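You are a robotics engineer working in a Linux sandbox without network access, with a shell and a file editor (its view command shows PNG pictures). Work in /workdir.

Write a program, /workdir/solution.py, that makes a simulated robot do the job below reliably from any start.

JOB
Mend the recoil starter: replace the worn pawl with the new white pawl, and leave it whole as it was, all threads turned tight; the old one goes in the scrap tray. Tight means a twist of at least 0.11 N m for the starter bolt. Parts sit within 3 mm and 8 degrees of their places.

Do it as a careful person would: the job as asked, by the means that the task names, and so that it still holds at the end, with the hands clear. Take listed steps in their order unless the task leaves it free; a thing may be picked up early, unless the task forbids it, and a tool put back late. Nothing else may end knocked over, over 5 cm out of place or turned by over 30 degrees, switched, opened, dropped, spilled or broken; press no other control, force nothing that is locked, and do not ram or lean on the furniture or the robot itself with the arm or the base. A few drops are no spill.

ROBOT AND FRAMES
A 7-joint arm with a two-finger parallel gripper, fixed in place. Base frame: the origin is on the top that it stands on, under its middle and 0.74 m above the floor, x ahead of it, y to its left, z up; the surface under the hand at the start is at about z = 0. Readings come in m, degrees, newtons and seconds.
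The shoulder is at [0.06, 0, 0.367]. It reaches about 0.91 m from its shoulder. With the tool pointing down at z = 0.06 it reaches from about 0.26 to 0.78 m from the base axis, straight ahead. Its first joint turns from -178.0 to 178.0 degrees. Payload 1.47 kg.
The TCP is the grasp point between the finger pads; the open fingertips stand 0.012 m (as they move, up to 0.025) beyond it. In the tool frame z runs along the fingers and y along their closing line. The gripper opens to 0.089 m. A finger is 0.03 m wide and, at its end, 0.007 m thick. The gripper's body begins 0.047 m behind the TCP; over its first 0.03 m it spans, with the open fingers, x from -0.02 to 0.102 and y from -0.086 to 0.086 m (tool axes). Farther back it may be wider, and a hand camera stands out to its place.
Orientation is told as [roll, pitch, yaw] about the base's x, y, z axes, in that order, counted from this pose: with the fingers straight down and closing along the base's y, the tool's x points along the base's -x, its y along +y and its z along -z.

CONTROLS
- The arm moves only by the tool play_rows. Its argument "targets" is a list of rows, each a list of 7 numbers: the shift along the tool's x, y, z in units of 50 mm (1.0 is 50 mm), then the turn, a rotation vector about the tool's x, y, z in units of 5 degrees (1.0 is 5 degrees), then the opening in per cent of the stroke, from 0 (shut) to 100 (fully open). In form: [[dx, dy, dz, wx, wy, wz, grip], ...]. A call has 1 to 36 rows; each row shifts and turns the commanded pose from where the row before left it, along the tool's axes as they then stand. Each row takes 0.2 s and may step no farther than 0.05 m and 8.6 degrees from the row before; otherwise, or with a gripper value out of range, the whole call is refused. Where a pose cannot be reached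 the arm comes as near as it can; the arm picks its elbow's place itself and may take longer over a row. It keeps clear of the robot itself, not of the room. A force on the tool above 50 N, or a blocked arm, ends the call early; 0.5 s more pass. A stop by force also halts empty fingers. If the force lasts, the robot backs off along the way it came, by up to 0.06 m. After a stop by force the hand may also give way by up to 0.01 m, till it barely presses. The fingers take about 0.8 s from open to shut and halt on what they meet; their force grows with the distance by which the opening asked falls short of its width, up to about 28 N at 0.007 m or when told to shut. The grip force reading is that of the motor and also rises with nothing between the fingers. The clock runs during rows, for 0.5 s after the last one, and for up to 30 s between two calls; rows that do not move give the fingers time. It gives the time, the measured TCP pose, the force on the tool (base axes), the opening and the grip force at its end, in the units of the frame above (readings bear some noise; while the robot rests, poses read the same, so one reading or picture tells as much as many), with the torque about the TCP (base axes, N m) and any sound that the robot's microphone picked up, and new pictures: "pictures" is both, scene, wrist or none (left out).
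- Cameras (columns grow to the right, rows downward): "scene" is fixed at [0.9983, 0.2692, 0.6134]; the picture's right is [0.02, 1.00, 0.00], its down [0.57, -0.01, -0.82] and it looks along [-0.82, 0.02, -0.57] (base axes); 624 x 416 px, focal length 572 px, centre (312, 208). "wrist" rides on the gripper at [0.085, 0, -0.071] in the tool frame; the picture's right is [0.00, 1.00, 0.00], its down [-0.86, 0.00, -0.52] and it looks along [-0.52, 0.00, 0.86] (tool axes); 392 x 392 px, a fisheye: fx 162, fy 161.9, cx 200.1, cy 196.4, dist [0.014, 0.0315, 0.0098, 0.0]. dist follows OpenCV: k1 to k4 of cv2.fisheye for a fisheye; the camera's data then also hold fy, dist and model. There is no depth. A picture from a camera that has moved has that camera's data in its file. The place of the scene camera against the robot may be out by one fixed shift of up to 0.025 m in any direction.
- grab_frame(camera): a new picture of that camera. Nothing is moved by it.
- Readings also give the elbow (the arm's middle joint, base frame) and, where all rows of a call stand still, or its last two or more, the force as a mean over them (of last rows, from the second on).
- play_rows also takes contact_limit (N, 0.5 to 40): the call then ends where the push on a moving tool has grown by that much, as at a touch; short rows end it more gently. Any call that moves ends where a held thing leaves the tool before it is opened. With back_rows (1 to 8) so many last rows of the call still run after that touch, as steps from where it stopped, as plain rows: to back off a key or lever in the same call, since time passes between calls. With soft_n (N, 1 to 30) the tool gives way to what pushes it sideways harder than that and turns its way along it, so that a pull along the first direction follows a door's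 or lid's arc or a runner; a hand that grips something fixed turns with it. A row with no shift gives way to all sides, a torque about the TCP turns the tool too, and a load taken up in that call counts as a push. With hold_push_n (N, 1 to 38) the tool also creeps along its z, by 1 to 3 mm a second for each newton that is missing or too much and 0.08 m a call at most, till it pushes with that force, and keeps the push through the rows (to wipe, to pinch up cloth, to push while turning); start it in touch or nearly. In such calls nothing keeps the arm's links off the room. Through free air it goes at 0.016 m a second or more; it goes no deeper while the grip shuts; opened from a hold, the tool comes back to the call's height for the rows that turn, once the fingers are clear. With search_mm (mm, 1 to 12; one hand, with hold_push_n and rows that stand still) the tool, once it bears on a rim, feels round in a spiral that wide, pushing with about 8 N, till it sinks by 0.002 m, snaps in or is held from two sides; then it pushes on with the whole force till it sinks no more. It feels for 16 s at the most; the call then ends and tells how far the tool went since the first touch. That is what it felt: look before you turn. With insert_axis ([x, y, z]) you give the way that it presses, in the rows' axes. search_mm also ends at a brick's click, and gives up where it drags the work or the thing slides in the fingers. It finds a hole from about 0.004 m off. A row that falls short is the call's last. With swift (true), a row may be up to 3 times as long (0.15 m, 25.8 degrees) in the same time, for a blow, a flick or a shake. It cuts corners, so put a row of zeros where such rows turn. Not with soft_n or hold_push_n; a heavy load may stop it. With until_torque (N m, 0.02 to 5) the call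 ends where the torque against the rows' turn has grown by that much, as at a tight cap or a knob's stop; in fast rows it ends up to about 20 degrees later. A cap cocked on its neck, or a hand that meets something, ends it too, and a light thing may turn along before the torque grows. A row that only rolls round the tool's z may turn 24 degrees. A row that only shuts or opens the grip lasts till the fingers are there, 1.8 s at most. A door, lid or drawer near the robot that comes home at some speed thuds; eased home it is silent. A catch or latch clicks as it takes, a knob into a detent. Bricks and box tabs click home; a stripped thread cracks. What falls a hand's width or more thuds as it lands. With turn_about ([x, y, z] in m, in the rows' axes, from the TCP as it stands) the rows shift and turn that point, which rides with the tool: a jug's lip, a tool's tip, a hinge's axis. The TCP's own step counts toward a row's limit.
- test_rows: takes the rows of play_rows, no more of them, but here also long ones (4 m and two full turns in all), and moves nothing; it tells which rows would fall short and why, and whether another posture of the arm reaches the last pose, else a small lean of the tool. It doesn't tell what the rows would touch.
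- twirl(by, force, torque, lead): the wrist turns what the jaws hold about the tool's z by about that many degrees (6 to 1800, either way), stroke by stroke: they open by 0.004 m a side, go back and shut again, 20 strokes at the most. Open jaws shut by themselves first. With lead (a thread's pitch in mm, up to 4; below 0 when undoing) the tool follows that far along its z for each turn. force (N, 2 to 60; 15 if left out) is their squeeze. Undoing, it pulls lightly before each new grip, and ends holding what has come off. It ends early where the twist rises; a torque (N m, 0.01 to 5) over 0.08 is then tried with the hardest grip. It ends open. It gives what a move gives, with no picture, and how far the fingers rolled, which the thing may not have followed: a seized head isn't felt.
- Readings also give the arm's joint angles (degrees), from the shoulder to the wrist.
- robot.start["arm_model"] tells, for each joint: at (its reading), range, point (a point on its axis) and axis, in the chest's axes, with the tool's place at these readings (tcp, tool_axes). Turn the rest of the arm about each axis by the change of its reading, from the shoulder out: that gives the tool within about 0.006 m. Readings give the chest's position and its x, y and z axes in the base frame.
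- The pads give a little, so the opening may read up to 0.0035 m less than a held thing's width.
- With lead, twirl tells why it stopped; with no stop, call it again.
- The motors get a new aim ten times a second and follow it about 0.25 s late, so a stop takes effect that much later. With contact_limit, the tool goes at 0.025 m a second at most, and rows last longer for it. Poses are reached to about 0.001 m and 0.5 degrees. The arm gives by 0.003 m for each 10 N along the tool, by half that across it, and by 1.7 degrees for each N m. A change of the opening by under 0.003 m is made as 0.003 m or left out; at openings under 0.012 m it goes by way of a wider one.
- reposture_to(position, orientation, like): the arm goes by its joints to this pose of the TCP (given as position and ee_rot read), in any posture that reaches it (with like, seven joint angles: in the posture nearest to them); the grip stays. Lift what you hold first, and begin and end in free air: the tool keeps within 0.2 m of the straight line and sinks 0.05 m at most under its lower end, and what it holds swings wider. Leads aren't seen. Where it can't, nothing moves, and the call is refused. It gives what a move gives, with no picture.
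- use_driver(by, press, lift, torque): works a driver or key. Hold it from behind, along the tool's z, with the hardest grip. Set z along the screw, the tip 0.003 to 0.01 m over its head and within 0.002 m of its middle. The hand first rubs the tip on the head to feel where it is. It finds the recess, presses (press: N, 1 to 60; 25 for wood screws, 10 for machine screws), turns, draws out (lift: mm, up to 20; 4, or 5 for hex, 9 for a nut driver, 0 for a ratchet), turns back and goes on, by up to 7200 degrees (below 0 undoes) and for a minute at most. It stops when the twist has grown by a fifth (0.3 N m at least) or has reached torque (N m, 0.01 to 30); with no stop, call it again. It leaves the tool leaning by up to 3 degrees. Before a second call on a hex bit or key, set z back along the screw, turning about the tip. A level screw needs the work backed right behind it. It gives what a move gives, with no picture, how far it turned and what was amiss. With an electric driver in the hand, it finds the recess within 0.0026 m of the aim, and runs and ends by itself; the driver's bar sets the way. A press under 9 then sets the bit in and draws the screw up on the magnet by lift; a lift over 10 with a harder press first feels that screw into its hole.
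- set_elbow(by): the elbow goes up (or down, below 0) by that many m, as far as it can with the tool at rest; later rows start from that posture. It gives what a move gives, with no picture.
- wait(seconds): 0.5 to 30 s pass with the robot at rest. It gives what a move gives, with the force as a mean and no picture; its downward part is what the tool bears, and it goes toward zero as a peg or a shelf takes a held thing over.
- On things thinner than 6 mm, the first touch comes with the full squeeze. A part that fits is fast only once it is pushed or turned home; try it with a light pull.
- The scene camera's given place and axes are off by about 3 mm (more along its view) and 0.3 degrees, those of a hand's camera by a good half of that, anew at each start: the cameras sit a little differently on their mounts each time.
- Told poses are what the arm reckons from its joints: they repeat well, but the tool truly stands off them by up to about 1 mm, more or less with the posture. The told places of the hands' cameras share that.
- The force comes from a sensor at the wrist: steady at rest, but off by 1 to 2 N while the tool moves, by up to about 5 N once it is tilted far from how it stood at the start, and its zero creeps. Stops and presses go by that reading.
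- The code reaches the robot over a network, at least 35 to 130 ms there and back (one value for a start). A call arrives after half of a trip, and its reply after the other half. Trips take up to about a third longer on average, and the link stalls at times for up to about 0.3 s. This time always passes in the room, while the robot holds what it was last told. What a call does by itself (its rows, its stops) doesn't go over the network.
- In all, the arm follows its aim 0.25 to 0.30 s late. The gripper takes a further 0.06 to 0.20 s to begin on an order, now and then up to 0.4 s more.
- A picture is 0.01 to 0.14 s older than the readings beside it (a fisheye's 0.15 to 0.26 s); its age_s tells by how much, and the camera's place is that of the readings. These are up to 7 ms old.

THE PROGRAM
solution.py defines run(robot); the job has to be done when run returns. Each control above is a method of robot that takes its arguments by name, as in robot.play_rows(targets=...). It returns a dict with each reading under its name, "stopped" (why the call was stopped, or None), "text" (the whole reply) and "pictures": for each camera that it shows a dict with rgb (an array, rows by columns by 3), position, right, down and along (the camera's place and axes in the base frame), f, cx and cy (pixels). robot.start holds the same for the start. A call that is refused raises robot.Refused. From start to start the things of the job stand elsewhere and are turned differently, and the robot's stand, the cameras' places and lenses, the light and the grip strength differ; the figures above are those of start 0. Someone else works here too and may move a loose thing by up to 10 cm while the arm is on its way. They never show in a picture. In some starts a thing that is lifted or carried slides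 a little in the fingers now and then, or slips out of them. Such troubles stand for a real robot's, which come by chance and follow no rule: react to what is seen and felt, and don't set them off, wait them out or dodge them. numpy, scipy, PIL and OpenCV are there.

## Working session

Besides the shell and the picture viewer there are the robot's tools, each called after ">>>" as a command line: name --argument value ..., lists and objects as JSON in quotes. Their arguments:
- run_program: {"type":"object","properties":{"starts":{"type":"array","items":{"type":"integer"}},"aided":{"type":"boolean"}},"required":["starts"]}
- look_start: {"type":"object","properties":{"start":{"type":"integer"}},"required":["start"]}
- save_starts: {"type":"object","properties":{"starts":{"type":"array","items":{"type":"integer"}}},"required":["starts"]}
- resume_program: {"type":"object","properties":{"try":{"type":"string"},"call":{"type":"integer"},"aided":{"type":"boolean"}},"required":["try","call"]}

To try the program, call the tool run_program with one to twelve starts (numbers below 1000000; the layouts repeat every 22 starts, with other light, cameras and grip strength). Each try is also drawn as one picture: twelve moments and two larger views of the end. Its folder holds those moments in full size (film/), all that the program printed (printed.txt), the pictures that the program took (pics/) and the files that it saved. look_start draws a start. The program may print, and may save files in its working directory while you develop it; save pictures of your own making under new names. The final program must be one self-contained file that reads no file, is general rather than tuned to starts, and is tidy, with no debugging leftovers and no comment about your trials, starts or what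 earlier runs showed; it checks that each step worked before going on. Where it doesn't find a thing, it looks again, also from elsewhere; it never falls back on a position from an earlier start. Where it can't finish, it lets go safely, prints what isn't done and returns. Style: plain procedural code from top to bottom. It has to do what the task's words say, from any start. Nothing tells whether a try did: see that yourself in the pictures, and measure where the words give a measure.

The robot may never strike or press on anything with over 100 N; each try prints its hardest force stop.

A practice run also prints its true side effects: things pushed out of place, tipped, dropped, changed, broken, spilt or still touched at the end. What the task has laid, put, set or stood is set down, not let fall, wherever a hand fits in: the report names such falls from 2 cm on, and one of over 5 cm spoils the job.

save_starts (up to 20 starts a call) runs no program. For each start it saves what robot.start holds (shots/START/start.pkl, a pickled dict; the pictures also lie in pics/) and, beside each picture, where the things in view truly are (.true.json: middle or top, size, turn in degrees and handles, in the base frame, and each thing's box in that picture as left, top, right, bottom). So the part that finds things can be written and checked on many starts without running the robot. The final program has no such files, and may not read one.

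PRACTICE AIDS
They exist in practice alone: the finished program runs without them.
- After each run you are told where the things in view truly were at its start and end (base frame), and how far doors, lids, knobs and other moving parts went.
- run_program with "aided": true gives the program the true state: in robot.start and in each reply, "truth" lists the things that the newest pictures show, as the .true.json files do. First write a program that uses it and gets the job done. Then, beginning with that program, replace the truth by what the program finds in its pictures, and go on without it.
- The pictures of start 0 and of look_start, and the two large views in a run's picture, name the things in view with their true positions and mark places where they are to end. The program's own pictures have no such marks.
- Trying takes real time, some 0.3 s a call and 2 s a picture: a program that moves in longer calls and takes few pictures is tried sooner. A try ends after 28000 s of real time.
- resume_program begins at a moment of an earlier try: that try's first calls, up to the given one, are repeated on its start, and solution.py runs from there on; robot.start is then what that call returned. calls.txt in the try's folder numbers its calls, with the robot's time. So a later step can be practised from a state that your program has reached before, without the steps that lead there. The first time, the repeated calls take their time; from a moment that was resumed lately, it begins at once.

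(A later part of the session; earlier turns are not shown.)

```bash
cd /workdir && cat mk.sh && wc -l src/*.py && cat src/p0_head.py src/p1_core.py
```

```text
#!/bin/bash
cd /workdir; cat src/p*.py dev/dbg0.py "$@" > solution.py; python3 -m pyflakes solution.py 2>/dev/null || python3 -c "import ast;ast.parse(open('solution.py').read())"
   53 src/p0_head.py
  225 src/p1_core.py
  344 src/p2_vision.py
  215 src/p3_plan.py
  140 src/p4_hands.py
  977 total
"""Mend the recoil starter: swap its worn pawl for the new white one and close it up again.

A pose of the hand is (x, y, z, heading, lean), in metres and degrees.  The heading is the
way the hand camera sticks out; a positive lean points the fingers that way, camera up.
The closing line of the fingers is always level.  The pose of a thing is (x, y, z, heading,
roll), where only the pawl ever has a roll.  All state lives in the dict `job`.
"""
import cv2
import numpy as np
from scipy import ndimage
from scipy.optimize import least_squares
from scipy.spatial.transform import Rotation

UP = np.array([0.0, 0.0, 1.0])

# The robot.
SHOULDER = np.array([0.06, 0.0, 0.367])
UPPER_ARM, FOREARM = (0.293, 0.0525), (0.3425, 0.0775)   # length along the link, sideways offset
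WRIST_BACK, WRIST_SIDE = 0.247, 0.076
STROKE = 0.089
FINGER_HALF = 0.015
GIVE = np.array([0.00015, 0.00015, 0.0003])              # m per N, tool axes
CAMERA = np.array([0.085, 0.0, -0.071])                  # the hand camera, tool frame
STAND = np.array([(0.135, 0.21, 0.1), (-0.135, 0.21, 0.1), (-0.135, -0.13, 0.1), (0.135, -0.13, 0.1)])
STAND_POST = (-0.1, 0.165)
LOW_LEAN = 65.0                                          # the flattest that the hand comes down to the bench

# The starter: origin under its post, x toward the pull handle.
RIM_TOP, RIM_OUTER, RIM_INNER = 0.030, 0.084, 0.0723
LUG_ANGLES, LUG_CIRCLE, LUG_RADIUS, LUG_HOLE = (60, 180, 300), 0.092, 0.008, 0.003
HANDLE_OUT = 0.112
REEL_TOP, POST_TOP, PEG_OUT = 0.032, 0.061, 0.029
PLATE_SEAT, PLATE_RADIUS, HUB_WIDTH = 0.044, 0.038, 0.024
WASHER_SEAT, WASHER_WIDTH, WASHER_THICK = 0.057, 0.033, 0.005
BOLT_SEAT, BOLT_SHANK, BOLT_LENGTH, BOLT_FLATS, PITCH = 0.040, 0.024, 0.034, 0.014, 0.00125

# A pawl: origin in the middle of its body, y toward the tip, x toward the bent side, the peg along -z.
PAWL_LENGTH, PAWL_WIDTH, PAWL_THICK = 0.036, 0.012, 0.011
PAWL_CORNERS = [(0.005, 0.005), (0.001, 0.018), (-0.006, 0.014)]
PEG_END, PEG_RADIUS = np.array([0.0, -0.012, -0.016]), 0.0035

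BLOCK_TOP, BLOCK_HOLE = 0.016, np.array([0.0, -0.012, 0.016])

# Mixes of red, green and blue in which each thing stands out bright.
TINTS = {"starter": (1, -1, 0), "tray": (-1, 1, 0), "block": (0.2, 1, -0.4), "pawl": (-0.3, 0.3, 1),
         "washer": (-1, 0, 1), "plate": (-0.3, 1.3, -1), "worn pawl": (1, 0, -1), "hole": (0.3, 0.4, 0.3)}
# The least contrast and the least share of fitting outline for a thing to count as seen.
SURE = {"starter": (0.4, 0.5), "tray": (0.22, 0.4), "block": (0.15, 0.6), "pawl": (0.4, 0.65),
        "washer": (0.3, 0.5), "plate": (0.2, 0.5), "worn pawl": (0.15, 0.5)}
LYING = {"pawl": 0.0057, "worn pawl": 0.0057}            # height of the origin of a thing that lies on the bench
SURVEY_HEIGHT, MAP_CELL = 0.31, 0.004



class Trouble(Exception):
    """A step did not work out."""


# ---------------------------------------------------------------- geometry

def wrap(angle, period=360.0):
    return (angle + period / 2) % period - period / 2


def turn(axis, angle):
    return Rotation.from_euler(axis, angle, degrees=True).as_matrix()


def toward(heading):
    a = np.radians(heading)
    return np.stack([np.cos(a), np.sin(a), 0 * a], -1)


def unit(v):
    return v / (np.linalg.norm(v, axis=-1, keepdims=True) + 1e-12)


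def at_height(place, z):
    return np.array([place[0], place[1], z])


def bearing(place):
    """Direction of a place as seen from the arm's first joint."""
    place = np.asarray(place)
    return np.degrees(np.arctan2(place[..., 1] - SHOULDER[1], place[..., 0] - SHOULDER[0]))


def hand_axes(heading, lean):
    angles = np.stack(np.broadcast_arrays(heading, -np.asarray(lean), 180.0), -1)
    return turn("ZYX", angles)


def tip_reach(width):
    """How far the fingertips stand beyond the TCP at an opening."""
    return float(np.interp(width, [0, 0.008, 0.018, 0.031, 0.045, 0.067, 0.089],
                           [0.0245, 0.025, 0.0253, 0.0249, 0.0237, 0.0197, 0.0122]))


def pose_for(place, point, heading, lean=0.0):
    """The pose that brings `point` (tool frame) to `place`."""
    return np.r_[np.asarray(place) - hand_axes(heading, lean) @ point, heading, lean]


def raised(pose, dz):
    return pose + [0, 0, dz, 0, 0]


# ---------------------------------------------------------------- reach and clearance

def postures(job, poses):
    """Best arm posture for each pose: joint angles, cost (inf if out of reach), wrist, elbow."""
    def angle(a, b, about):
        return np.degrees(np.arctan2(np.sum(np.cross(a, b) * about, -1), np.sum(a * b, -1)))

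    poses = np.atleast_2d(poses)
    axes = hand_axes(poses[:, 3], poses[:, 4])
    q7 = np.tile(np.arange(-165.0, 166.0, 7.5), 2)
    branch = np.repeat([1.0, -1.0], len(q7) // 2)[:, None]
    z = axes[:, None, :, 2]
    x6 = np.einsum("nij,kj->nki", axes, toward(-q7))
    wrist = poses[:, None, :3] - WRIST_BACK * z - WRIST_SIDE * x6
    a6 = np.cross(x6, z)
    span = np.linalg.norm(wrist - SHOULDER, axis=-1, keepdims=True)
    out = (wrist - SHOULDER) / span
    upper, fore = np.hypot(*UPPER_ARM), np.hypot(*FOREARM)
    with np.errstate(invalid="ignore", divide="ignore"):
        along = (span ** 2 + upper ** 2 - fore ** 2) / (2 * span)
        aside = np.sqrt(upper ** 2 - along ** 2)
        slope3 = np.arctan2(aside, along) + np.arctan2(UPPER_ARM[1], UPPER_ARM[0])
        slope5 = np.arctan2(-aside, span - along) - np.arctan2(FOREARM[1], FOREARM[0])
        share = np.sum(a6 * out, -1, keepdims=True)
        rest = unit(a6 - share * out)
        c = -share / np.tan(slope5) / np.sqrt(1 - share ** 2)
        side = c * rest + branch * np.sqrt(1 - c ** 2) * np.cross(out, rest)
        a3 = np.cos(slope3) * out + np.sin(slope3) * side
        a5 = np.cos(slope5) * out + np.sin(slope5) * side
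        a4 = np.cross(side, out)
        a2 = unit(np.cross(UP, a3))
        a2 *= np.sign(np.sum(a2 * a4, -1, keepdims=True))
        q = np.stack([np.degrees(np.arctan2(-a2[..., 0], a2[..., 1])), angle(UP, a3, a2), angle(a2, a4, a3),
                      np.degrees(slope3 - slope5)[..., 0], angle(a4, a6, a5), angle(a5, z, a6),
                      np.broadcast_to(q7, span.shape[:2])], -1)
        elbow = SHOULDER + along * out + aside * side
        low, high = job["limits"].T
        margin = np.minimum(q - low, high - q)
        margin[..., 3] = np.minimum(margin[..., 3] + 6, q[..., 3] - 30)
        cost = (np.sum((np.maximum(25 - margin, 0) / 20) ** 2, -1) + 3 * a4[..., 2] ** 2
                + 0.3 * (q[..., 6] / 150) ** 2 + 0.5 * (q[..., 4] / 90) ** 2)
        good = (margin.min(-1) > 6) & (side[..., 2] > 0.4) & (abs(a4[..., 2]) < 0.6) & (abs(q[..., 4]) < 110)
    cost = np.where(good, cost, np.inf)
    best = np.arange(len(poses)), np.argmin(cost, 1)
    return q[best], cost[best], wrist[best], elbow[best]


# ---------------------------------------------------------------- moving

def note(job, reply):
    job["reply"] = reply
    job["place"] = np.array(reply["position"], float)
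    job["axes"] = turn("xyz", reply["ee_rot"]) @ np.diag([-1.0, 1.0, -1.0])
    job["force"] = np.array(reply["contact_force"], float)
    job["width"] = reply["width"]
    return reply


def pose_now(job):
    """The pose that the arm was last told to hold."""
    axes = job["aim_axes"]
    heading = np.degrees(np.arctan2(axes[0, 1], -axes[1, 1]))
    return np.r_[job["aim"], heading, np.degrees(np.arctan2(axes[2, 0], -axes[2, 2]))]


def play(job, poses, **options):
    """One row for each pose.  Returns why the arm stopped early, or None."""
    for first in range(0, len(poses), 36):
        part = np.array(poses[first:first + 36])
        places = np.vstack([job["aim"], part[:, :3]])
        axes = np.concatenate([job["aim_axes"][None], hand_axes(part[:, 3], part[:, 4])])
        back = axes[:-1].transpose(0, 2, 1)
        shifts = np.einsum("nij,nj->ni", back, np.diff(places, axis=0))
        turns = Rotation.from_matrix(back @ axes[1:]).as_rotvec(degrees=True)
        rows = np.c_[shifts / 0.05, turns / 5, np.full(len(part), 100 * job["opening"] / STROKE)]
        if np.linalg.norm(turns[0]) > 8.5:
            level_hand(job)
            return play(job, poses[first:], **options)
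        before = job["force"]
        stopped = note(job, job["robot"].play_rows(targets=np.round(rows, 6).tolist(), **options))["stopped"]
        track_aim(job, places, axes, job["force"] - before, stopped)
        if stopped:
            return stopped
    return None


def level_hand(job):
    """Take out the sideways tilt that an arm at the end of its reach may be left with."""
    axes = hand_axes(*pose_now(job)[3:])
    tilt = Rotation.from_matrix(job["aim_axes"].T @ axes).as_rotvec(degrees=True)
    count = int(np.linalg.norm(tilt) / 8) + 1
    row = [0, 0, 0, *(tilt / count / 5).tolist(), 100 * job["opening"] / STROKE]
    note(job, job["robot"].play_rows(targets=[row] * count))
    job["aim_axes"] = axes


def track_aim(job, places, axes, push, stopped):
    """Follow the commanded pose: readings scatter around it, so they only nudge the estimate."""
    seen = job["place"] - job["axes"] @ (GIVE * (push @ job["axes"]))
    aim, aim_axes = places[-1], axes[-1]
    if stopped:
        share = np.linspace(0, 1, 100)[:, None, None]
        way = (places[:-1] + share * np.diff(places, axis=0)).reshape(-1, 3)
        aim = way[np.argmin(np.linalg.norm(way - seen, axis=1))]
    moved = np.ptp(places, axis=0).max() > 0.001
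    job["aim"] = aim + (seen - aim) * np.where(abs(seen - aim) > 0.0018, 1.0, 0.15 * moved)
    off = Rotation.from_matrix(aim_axes.T @ job["axes"]).as_rotvec(degrees=True)
    turned = abs(axes - axes[0]).max() > 0.05
    off *= np.where(abs(off) > 1.2, 1.0, 0.15 * turned)
    job["aim_axes"] = aim_axes @ Rotation.from_rotvec(off, degrees=True).as_matrix()


def leg(start, end, step, swing):
    """Poses from start to end; long legs curve around the robot, and the wrist stays in range."""
    end = np.array(end, float)
    a, b = bearing(start), bearing(end)
    end[3] = start[3] + wrap(end[3] - start[3])
    if abs(end[3] - start[3] - (b - a)) > 20:
        end[3] = start[3] + (b - a) + wrap(end[3] - b) - wrap(start[3] - a)
    near, far = (np.hypot(*(p[:2] - SHOULDER[:2])) for p in (start, end))
    length = np.linalg.norm([far - near, np.radians(b - a) * max(near, far), end[2] - start[2]])
    count = int(np.ceil(max(length / step, np.hypot(*(end - start)[3:]) / swing, 1)))
    share = np.arange(1, count + 1) / count
    poses = start + share[:, None] * (end - start)
    if length > 0.06:
        poses[:, :2] = SHOULDER[:2] + (near + share * (far - near))[:, None] * toward(a + share * (b - a))[:, :2]
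    return list(poses)


def go(job, *stations, step=0.03, swing=8.0, rest=0, **options):
    poses = [pose_now(job)]
    for station in stations:
        poses += leg(poses[-1], station, step, swing)
    return play(job, poses[1:] + poses[-1:] * rest, **options)


def feel_down(job, depth, limit=3.0, step=0.002):
    """Sink by up to `depth`.  True if something was met."""
    return bool(go(job, raised(pose_now(job), -depth), step=step, contact_limit=limit))


def set_opening(job, width):
    job["opening"] = min(width, STROKE)
    note(job, job["robot"].play_rows(targets=[[0, 0, 0, 0, 0, 0, 100 * job["opening"] / STROKE]]))


def spin(job, angle, pace=20.0, **options):
    """Roll the hand about the fingers, clockwise from above.  Returns why it stopped early, or None."""
    count = int(np.ceil(abs(angle) / pace))
    row = [0, 0, 0, 0, 0, angle / count / 5, 100 * job["opening"] / STROKE]
    stopped = note(job, job["robot"].play_rows(targets=[row] * count, **options))["stopped"]
    job["aim_axes"] = job["aim_axes"] @ turn("z", angle)
    short = Rotation.from_matrix(job["aim_axes"].T @ job["axes"]).as_rotvec(degrees=True)[2]
    job["aim_axes"] = job["aim_axes"] @ turn("z", short * bool(stopped))
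    return stopped


def raise_elbow(job):
    """The arm lets its elbow wander; bring it back up, the tool at rest."""
    missing = postures(job, pose_now(job))[3][0, 2] - job["reply"]["elbow"][2]
    if missing > 0.025:
        note(job, job["robot"].set_elbow(by=float(missing)))


def begin(robot):
    job = {"robot": robot, "opening": STROKE, "mount": np.zeros(6), "things": {}, "held": None,
           "limits": np.array(robot.start["arm_model"]["range"]),
           "fixed": np.vstack([edge_points(STAND, 0.02)] + [disc(0.03, z, at=STAND_POST)[::4] for z in (0.2, 0.3, 0.4)])}
    note(job, robot.start)
    job["aim"], job["aim_axes"] = job["place"], job["axes"]
    return job
```

```bash
cd /workdir && cat src/p2_vision.py
```

```text
# ---------------------------------------------------------------- pictures

def remounted(picture, mount):
    """The picture with its camera shifted and turned by `mount` (camera axes)."""
    told = np.array([picture["right"], picture["down"], picture["along"]])
    return dict(picture, eye=picture["position"] + mount[:3] @ told,
                frame=Rotation.from_rotvec(mount[3:]).as_matrix() @ told)


def project(picture, points):
    q = (np.asarray(points) - picture["eye"]) @ picture["frame"].T
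    if "dist" in picture:
        off = np.hypot(q[..., 0], q[..., 1]) + 1e-12
        angle = np.arctan2(off, q[..., 2])
        scale = angle * np.polyval(np.r_[picture["dist"][::-1], 1], angle ** 2) / off
    else:
        scale = 1 / np.maximum(q[..., 2], 1e-3)
    return np.stack([picture["cx"] + picture["f"] * scale * q[..., 0],
                     picture["cy"] + picture.get("fy", picture["f"]) * scale * q[..., 1]], -1) - 0.5


def sample(picture, image, points):
    """Values of `image` where the points (rows by columns by 3) appear."""
    uv = np.clip(project(picture, points), -9, 9999).astype(np.float32)
    return cv2.remap(np.asarray(image, np.float32), uv[..., 0], uv[..., 1], cv2.INTER_LINEAR)


def clear_view(picture, place, axes, width):
    """Mask of a hand picture without the hand itself and the dark corners."""
    mask = np.zeros(picture["rgb"].shape[:2], np.uint8)
    cv2.circle(mask, (round(picture["cx"]), round(picture["cy"])), min(mask.shape) // 2 - 9, 1, -1)
    tip, half = tip_reach(width), width / 2
    blade = [(half - 0.002, tip + 0.002), (half + 0.010, tip + 0.002), (half + 0.018, tip - 0.017),
             (half + 0.018, tip - 0.05), (half - 0.002, tip - 0.05)]
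    link = [(half - 0.002, tip - 0.03), (half + 0.022, tip - 0.03), (half + 0.075, -0.05), (half - 0.002, -0.07)]
    parts = [[(x, side * y, z) for y, z in outline for x in (-0.017, 0.017)]
             for outline in (blade, link) for side in (-1, 1)]
    parts += [[(0.022, y + dy, z) for dy in (0, 0.025) for z in (-0.039, -0.15)] for y in np.arange(-0.1, 0.09, 0.025)]
    for part in parts:
        corners = project(picture, place + np.array(part) @ axes.T)
        cv2.fillConvexPoly(mask, cv2.convexHull(np.round(corners).astype(np.int32)), 0)
    return mask


def hand_picture(job):
    picture = remounted(job["robot"].grab_frame(camera="wrist")["pictures"]["wrist"], job["mount"])
    picture["clear"] = clear_view(picture, job["place"], job["axes"], job["width"])
    return picture


def scene_picture(job):
    picture = remounted(job["robot"].grab_frame(camera="scene")["pictures"]["scene"], np.zeros(6))
    picture["clear"] = np.ones(picture["rgb"].shape[:2], np.uint8)
    return picture


def level_grid(middle, half, cell):
    steps = np.arange(-round(half / cell), round(half / cell) + 1) * cell
    x, y = np.meshgrid(middle[0] + steps, middle[1] + steps)
    return np.stack([x, y, np.full_like(x, middle[2])], -1)


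def from_above(picture, grid):
    """The picture laid onto a level grid, and where that is really seen."""
    return sample(picture, picture["rgb"], grid), sample(picture, picture["clear"], grid) > 0.99


def mosaic(pictures, grid):
    """Log colours on a level grid, as the median over the pictures, and where any of them sees."""
    views = [from_above(picture, grid) for picture in pictures]
    count = sum(seen.astype(int) for _, seen in views)
    ranked = np.sort([np.where(seen[..., None], rgb, 255) for rgb, seen in views], 0)
    middle = np.take_along_axis(ranked, (count // 2)[None, ..., None], 0)[0]
    return np.log(middle + 8), count > 0


# ---------------------------------------------------------------- shapes

def disc(radius, *heights, at=(0, 0)):
    rim = radius * toward(np.arange(0.0, 360.0, 5 if radius > 0.02 else 15))
    return np.vstack([rim + at_height(at, z) for z in heights])


def slab(outline, *heights):
    return np.array([(x, y, z) for x, y in outline for z in heights])


def box(half_x, half_y, *heights):
    return slab([(half_x, half_y), (-half_x, half_y), (-half_x, -half_y), (half_x, -half_y)], *heights)


def shape_of(name):
    """The convex pieces and the holes that make up what is seen of a thing."""
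    if name == "starter":
        lugs = [LUG_CIRCLE * toward(angle) for angle in LUG_ANGLES]
        ears = [np.vstack([disc(LUG_RADIUS, RIM_TOP, at=k * lug) for k in (0.8, 1)]) for lug in lugs]
        holes = [disc(RIM_INNER, RIM_TOP)] + [disc(LUG_HOLE, RIM_TOP, at=lug) for lug in lugs]
        return [disc(RIM_OUTER, RIM_TOP)] + ears, holes
    if "pawl" in name:
        faces = (-PAWL_THICK / 2, PAWL_THICK / 2)
        body = [disc(PAWL_WIDTH / 2, *faces, at=PEG_END), slab(PAWL_CORNERS, *faces)]
        peg = [disc(PEG_RADIUS, 0, PEG_END[2] + 0.002, at=PEG_END), disc(0.002, PEG_END[2], at=PEG_END)]
        return [np.vstack(body), np.vstack(peg)], []
    return {"tray": ([np.vstack([disc(0.01, 0.004, 0.03, at=corner) for corner in box(0.06, 0.04, 0)])], []),
            "block": ([box(0.026, 0.032, BLOCK_TOP)], [disc(0.004, BLOCK_TOP, at=BLOCK_HOLE)]),
            "washer": ([disc(WASHER_WIDTH / 2, 0, WASHER_THICK)], []),
            "plate": ([disc(PLATE_RADIUS, 0.001, 0.003)], []),
            "bolt": ([disc(0.0105, BOLT_SHANK - 0.002, BOLT_SHANK), disc(0.008, BOLT_SHANK, BOLT_LENGTH),
                      disc(0.004, 0, BOLT_SHANK)], []),
            "hole": ([], [disc(0.004, 0)])}[name]


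def thing_axes(pose):
    return turn("ZY", [pose[3], -pose[4]])


def placed(pose, points):
    return pose[:3] + np.asarray(points) @ thing_axes(pose).T


def silhouette(picture, pieces, holes, pose):
    """Points on a shape's outline, in its own frame, and the pixel normals that lead off it."""
    rims = []
    for corners in pieces + holes:
        uv = np.float32(project(picture, placed(pose, corners)))
        order = cv2.convexHull(uv, returnPoints=False)[:, 0]
        order = np.r_[order, order[0]]
        rims.append((corners[order], uv[order]))
    points, normals = [], []
    for index, (corners, uv) in enumerate(rims):
        sides = np.diff(uv, axis=0)
        run = np.r_[0, np.cumsum(np.linalg.norm(sides, axis=1))]
        at = np.arange(0.01, run[-1], max(1.2, run[-1] / 100))
        spots = np.stack([np.interp(at, run, column) for column in np.c_[corners, uv].T], -1)
        keep = np.ones(len(at), bool)
        for other in range(len(pieces)):
            if other != index < len(pieces):
                keep &= [cv2.pointPolygonTest(rims[other][1], tuple(spot[3:]), True) < -1 for spot in spots]
        outward = unit(sides[np.searchsorted(run, at) - 1])[:, ::-1] * [1, -1]
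        points.append(spots[keep, :3])
        normals.append(outward[keep] * (1 if index < len(pieces) else -1))
    return np.vstack(points), np.vstack(normals)


def find_edges(picture, image, uv, normals, reach):
    """Where `image` falls most steeply along each normal: the pixels, and the fall (nan if hidden)."""
    steps = np.arange(-reach - 1, reach + 1.01, 0.25)
    line = (uv[:, None] + steps[:, None] * normals[:, None]).transpose(2, 0, 1)[::-1]
    values = ndimage.map_coordinates(image, line, order=1)
    fall = -4 * ndimage.gaussian_filter1d(values, 3, axis=1, order=1, mode="nearest")
    best = np.argmax((fall * (1 - 0.5 * (steps / reach) ** 2))[:, 4:-4], 1) + 4
    rows = np.arange(len(best))
    for _ in range(2):
        best += np.sign(fall[rows, best + 1] - fall[rows, best - 1]).astype(int) * (
            fall[rows, best] < np.maximum(fall[rows, best + 1], fall[rows, best - 1]))
    a, b, c = (fall[rows, best + k] for k in (-1, 0, 1))
    pixels = uv + (steps[best] + 0.125 * np.clip((a - c) / (a - 2 * b + c - 1e-9), -1, 1))[:, None] * normals
    seen = ndimage.map_coordinates(picture["clear"], line, order=0)[:, [0, -1]].all(1)
    return pixels, np.where(seen, b * (b >= np.maximum(a, c)), np.nan)


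def fit_shape(pictures, name, pose, free=(0, 1, 3), reaches=(5, 3, 2, 2)):
    """Fit the free parts of a thing's pose to the edges seen.  Gives the pose and the share that fits.

    Six more numbers after the pose stand for the hand camera's mounting.
    """
    def view(picture):
        return remounted(picture, pose[5:]) if len(pose) > 5 else picture

    def misfit(values):
        pose[free] = values
        parts = [np.sum((project(view(picture), placed(pose, points)) - pixels) * normals, 1)
                 for picture, points, normals, pixels in edges]
        return np.concatenate(parts + [80 * pose[5:]])

    pose, free, shape = np.array(pose, float), list(free), shape_of(name)
    images = [picture["rgb"] @ np.float32(TINTS[name]) for picture in pictures]
    for reach in reaches:
        edges, in_view = [], 0
        for picture, image in zip(map(view, pictures), images):
            points, normals = silhouette(picture, *shape, pose)
            pixels, fall = find_edges(picture, image, project(picture, placed(pose, points)), normals, reach)
            found = fall > max(1.5, 0.2 * np.percentile(np.nan_to_num(fall), 80))
            edges.append((picture, points[found], normals[found], pixels[found]))
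            in_view += np.isfinite(fall).sum()
        count = sum(len(edge[1]) for edge in edges)
        if count < 4 * len(free):
            return pose, 0.0
        result = least_squares(misfit, pose[free], loss="cauchy", f_scale=0.2 * reach, x_scale="jac", max_nfev=20)
        pose[free] = result.x
    return pose, np.sum(np.exp(-(result.fun[:count] / 0.8) ** 2)) / in_view


# ---------------------------------------------------------------- finding things

def marks(pictures, name, middle, half, z=0.0):
    """Places around `middle` where a patch of the thing's colour and size shows: (score, pose), best first."""
    pieces, holes = shape_of(name)
    size = abs(pieces[0][:, :2]).max()
    cell = 0.004 if size > 0.05 else 0.002
    grid = level_grid(at_height(middle, z + pieces[0][:, 2].max()), half + size, cell)
    colours, seen = mosaic(pictures, grid)
    if not seen.any():
        return []
    image = colours @ TINTS[name]
    image, seen = np.float32(np.maximum(image, np.percentile(image[seen], 25)) * seen), np.float32(seen)
    local = level_grid(np.zeros(3), 1.3 * size + 5 * cell, cell)
    best, best_heading = np.full(image.shape, -9.0), np.zeros(image.shape)
    for heading in range(0, 1 if name in ("starter", "washer", "plate") else 180, 15):
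        body, hollow = np.zeros((2,) + local.shape[:2], np.uint8)
        for mask, parts in ((body, pieces[:1]), (hollow, holes[:1])):
            for part in parts:
                corners = (part @ turn("z", heading).T)[:, :2] / cell + len(local) // 2
                cv2.fillConvexPoly(mask, cv2.convexHull(np.round(corners).astype(np.int32)), 1)
        inner = ndimage.binary_erosion(body > hollow)
        outer = ndimage.binary_dilation(body, iterations=4) & ~ndimage.binary_dilation(body)
        own = local @ turn("z", heading)
        quarters = [(sx * own[..., 0] >= 0) & (sy * own[..., 1] >= 0) for sx in (-1, 1) for sy in (-1, 1)]
        kernels = [np.float32(zone & quarter) for zone in (inner, outer) for quarter in quarters]
        means = np.array([cv2.filter2D(image, -1, kernel) / np.maximum(cv2.filter2D(seen, -1, kernel), 0.5)
                          for kernel in kernels])
        steps = np.sort(np.where(means[4:] * means[:4] == 0, 0, means[:4] - means[4:]), 0)
        score = steps[:2].mean(0) * (cv2.filter2D(seen, -1, np.float32(outer) / outer.sum()) > 0.7)
        best_heading[score > best] = heading
        best = np.maximum(best, score)
    peaks = np.argwhere((best == ndimage.maximum_filter(best, round(2 * size / cell))) & (best > 0.1))
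    found = [(best[i, j], np.r_[grid[i, j, :2], z, best_heading[i, j], 0]) for i, j in peaks]
    return sorted(found, key=lambda mark: -mark[0])


def starter_turn(pictures, middle):
    """Direction of the pull handle: the lugs leave three choices, and the dark one is it."""
    ring = at_height(middle, RIM_TOP) + np.multiply.outer([0.089, 0.093, 0.097], toward(np.arange(0.0, 360.0)))
    red = sum(((rgb[..., 0] > 2.2 * rgb[..., 1] + 5) & seen).mean(0)
              for rgb, seen in (from_above(picture, ring) for picture in pictures))
    lugs = ndimage.uniform_filter1d(red, 9, mode="wrap") - ndimage.uniform_filter1d(red, 25, mode="wrap")
    choices = np.argmax(lugs.reshape(3, 120).sum(0)) + np.array(LUG_ANGLES)
    probes = np.array([(x, y, 0.015) for x in (HANDLE_OUT, HANDLE_OUT + 0.026) for y in np.linspace(-0.03, 0.03, 13)])
    probes = np.array([at_height(middle, 0) + probes @ turn("z", choice).T for choice in choices])
    darkness = 0
    for picture in pictures:
        rgb, seen = from_above(picture, probes)
        darkness += np.sum(np.clip(np.log((rgb[:, 13:, 0] + 5) / (rgb[:, :13, 0] + 5)), -0.5, 0.5)
                           * seen[:, 13:] * seen[:, :13], 1)
    return float(choices[np.argmax(darkness)])


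def bare_bench(pictures, grid, starter):
    """Which cells of the grid are bare wood: coloured like that by the starter, its grain alike in all pictures."""
    grains, count = [], 0
    for picture in pictures:
        rgb, seen = from_above(picture, grid)
        light = cv2.GaussianBlur(np.log(rgb.sum(-1) + 20), (0, 0), 0.6)
        seen = ndimage.binary_erosion(seen, iterations=3)
        grains.append(seen * np.clip(light - cv2.medianBlur(light, 5), -0.02, 0.02))
        count = count + seen
    power = np.sum(np.square(grains), 0)
    alike = (ndimage.gaussian_filter(np.sum(grains, 0) ** 2 - power, 3)
             / (ndimage.gaussian_filter(power * (count - 1), 3) + 1e-9))
    colours = cv2.GaussianBlur(mosaic(pictures, grid)[0], (0, 0), 1.0)
    near = abs(np.linalg.norm(grid[..., :2] - starter[:2], axis=-1) - 0.14) < 0.04
    plain = (alike > 0.45 * np.percentile(alike[near], 70)) & (count > 1)
    plain &= np.hypot(*np.gradient(colours, axis=(0, 1))).max(-1) < 0.085
    near &= plain
    tone = colours @ np.array([[1, -1, 0], [0, 1, -1], [0.07, 0.07, 0.07]]).T
    plain &= np.linalg.norm(tone - np.median(tone[near], 0), axis=-1) < 0.2
    labels = ndimage.label(ndimage.binary_opening(plain, iterations=3))[0]
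    return (np.bincount(labels[near], minlength=labels.max() + 1) > 0.1 * near.sum())[labels] & (labels > 0)


def rays(picture, pixels):
    flat = (pixels + 0.5 - [picture["cx"], picture["cy"]]) / [picture["f"], picture["fy"]]
    angles = np.linspace(0, 1.4, 200)
    angle = np.interp(np.hypot(*flat.T), angles * np.polyval(np.r_[picture["dist"][::-1], 1], angles ** 2), angles)
    return np.c_[unit(flat) * np.sin(angle)[:, None], np.cos(angle)] @ picture["frame"]


def high_points(pictures):
    """Points above the bench, from corners followed through three neighbouring hand pictures."""
    greys = [cv2.cvtColor(picture["rgb"], cv2.COLOR_RGB2GRAY) for picture in pictures]
    greys = [cv2.addWeighted(grey, 1.5, cv2.GaussianBlur(grey, (0, 0), 12), -1.5, 128) for grey in greys]
    clear = cv2.erode(pictures[0]["clear"], np.ones((9, 9)))
    found = []
    for first, picture in enumerate(pictures):
        corners = cv2.goodFeaturesToTrack(greys[first], 900, 0.005, 4, mask=clear)[:, 0]
        sight = rays(picture, corners)
        for distance in (0.16, 0.22, 0.3, 0.5):
            lines, good = [], True
            for other, grey in zip(pictures, greys):
                guess = np.float32(project(other, picture["eye"] + distance * sight))
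                pixels, ok, error = cv2.calcOpticalFlowPyrLK(greys[first], grey, corners, guess, winSize=(11, 11),
                                                             maxLevel=1, flags=cv2.OPTFLOW_USE_INITIAL_FLOW)
                good &= (ok[:, 0] > 0) & (error[:, 0] < 14) & (ndimage.map_coordinates(clear, pixels.T[::-1], order=0) > 0)
                lines.append(rays(other, pixels))
            across = np.eye(3) - np.einsum("vni,vnj->vnij", lines, lines)
            eyes = np.array([other["eye"] for other in pictures])
            points = np.linalg.solve(across.sum(0) + 1e-9 * np.eye(3),
                                     np.einsum("vnij,vj->ni", across, eyes)[..., None])[..., 0]
            miss = np.linalg.norm(unit(points - eyes[:, None]) - lines, axis=-1).max(0)
            found.append(points[good & (miss < 0.003) & (points[:, 2] > 0.025)
                                & (np.linalg.norm(points - eyes[0], axis=1) < 0.7)])
    points = np.vstack(found)
    points = points[np.unique(np.round(points / 0.012), axis=0, return_index=True)[1]]
    return points[np.sum(np.linalg.norm(points[:, None] - points, axis=-1) < 0.035, 1) > 4]


def leaning_board(points, grid, bare):
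    """The leaflet, filled in from the points on its face: its points, and the level plane of its foot."""
    picks = points[np.random.default_rng(0).integers(len(points), size=(400, 3))]
    normals = unit(np.cross(picks[:, 1] - picks[:, 0], picks[:, 2] - picks[:, 0]))
    on = abs(np.einsum("knj,kj->kn", points - picks[:, :1], normals)) < 0.006
    face = points[on[np.argmax(on.sum(1) * (abs(abs(normals[:, 2]) - 0.55) < 0.25))]]
    normal = np.linalg.svd(face - face.mean(0), full_matrices=False)[2][2]
    back = -unit(at_height(normal, 0)) * np.sign(normal[2])
    across, run = np.cross(UP, back), abs(normal[2]) / np.hypot(*normal[:2])
    foot = face.mean(0) - face[:, 2].mean() * (UP + run * back)
    steps = np.arange(-0.45, 0.451, 0.01)
    covered = ndimage.label(on_grid(grid, bare, foot + 0.012 * back + steps[:, None] * across) == 0)[0]
    steps = steps[covered == covered[len(steps) // 2]]
    board = [foot + step * across + z * (UP + run * back) for step in steps for z in np.arange(0, 0.28, 0.025)]
    return np.array(board), np.r_[back, -back @ foot]


def on_grid(grid, values, places):
    cells = (np.asarray(places)[..., :2] - grid[0, 0, :2]) / (grid[0, 1, 0] - grid[0, 0, 0])
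    return ndimage.map_coordinates(np.float32(values), [cells[..., 1], cells[..., 0]], order=0)


def guesses(pictures, name, pose):
    """The poses that a mark may stand for."""
    if name == "starter":
        return [np.r_[pose[:3], starter_turn(pictures, pose), 0]]
    if "pawl" in name:
        return [pose + [0, 0, 0, flip, roll] for flip in (0, 180) for roll in (90, 180, 270)]
    return [pose + [0, 0, 0, flip, 0] for flip in range(0, 360 if name == "block" else 1, 90)]


def best_fit(pictures, name, found):
    """The pose that fits best among those that the marks stand for, and its share."""
    free = (0, 1) if name in ("washer", "plate") else (0, 1, 3)
    fits = [fit_shape(pictures, name, guess, free) for _, pose in found for guess in guesses(pictures, name, pose)]
    return max(fits, key=lambda fit: fit[1], default=(None, 0.0))
```

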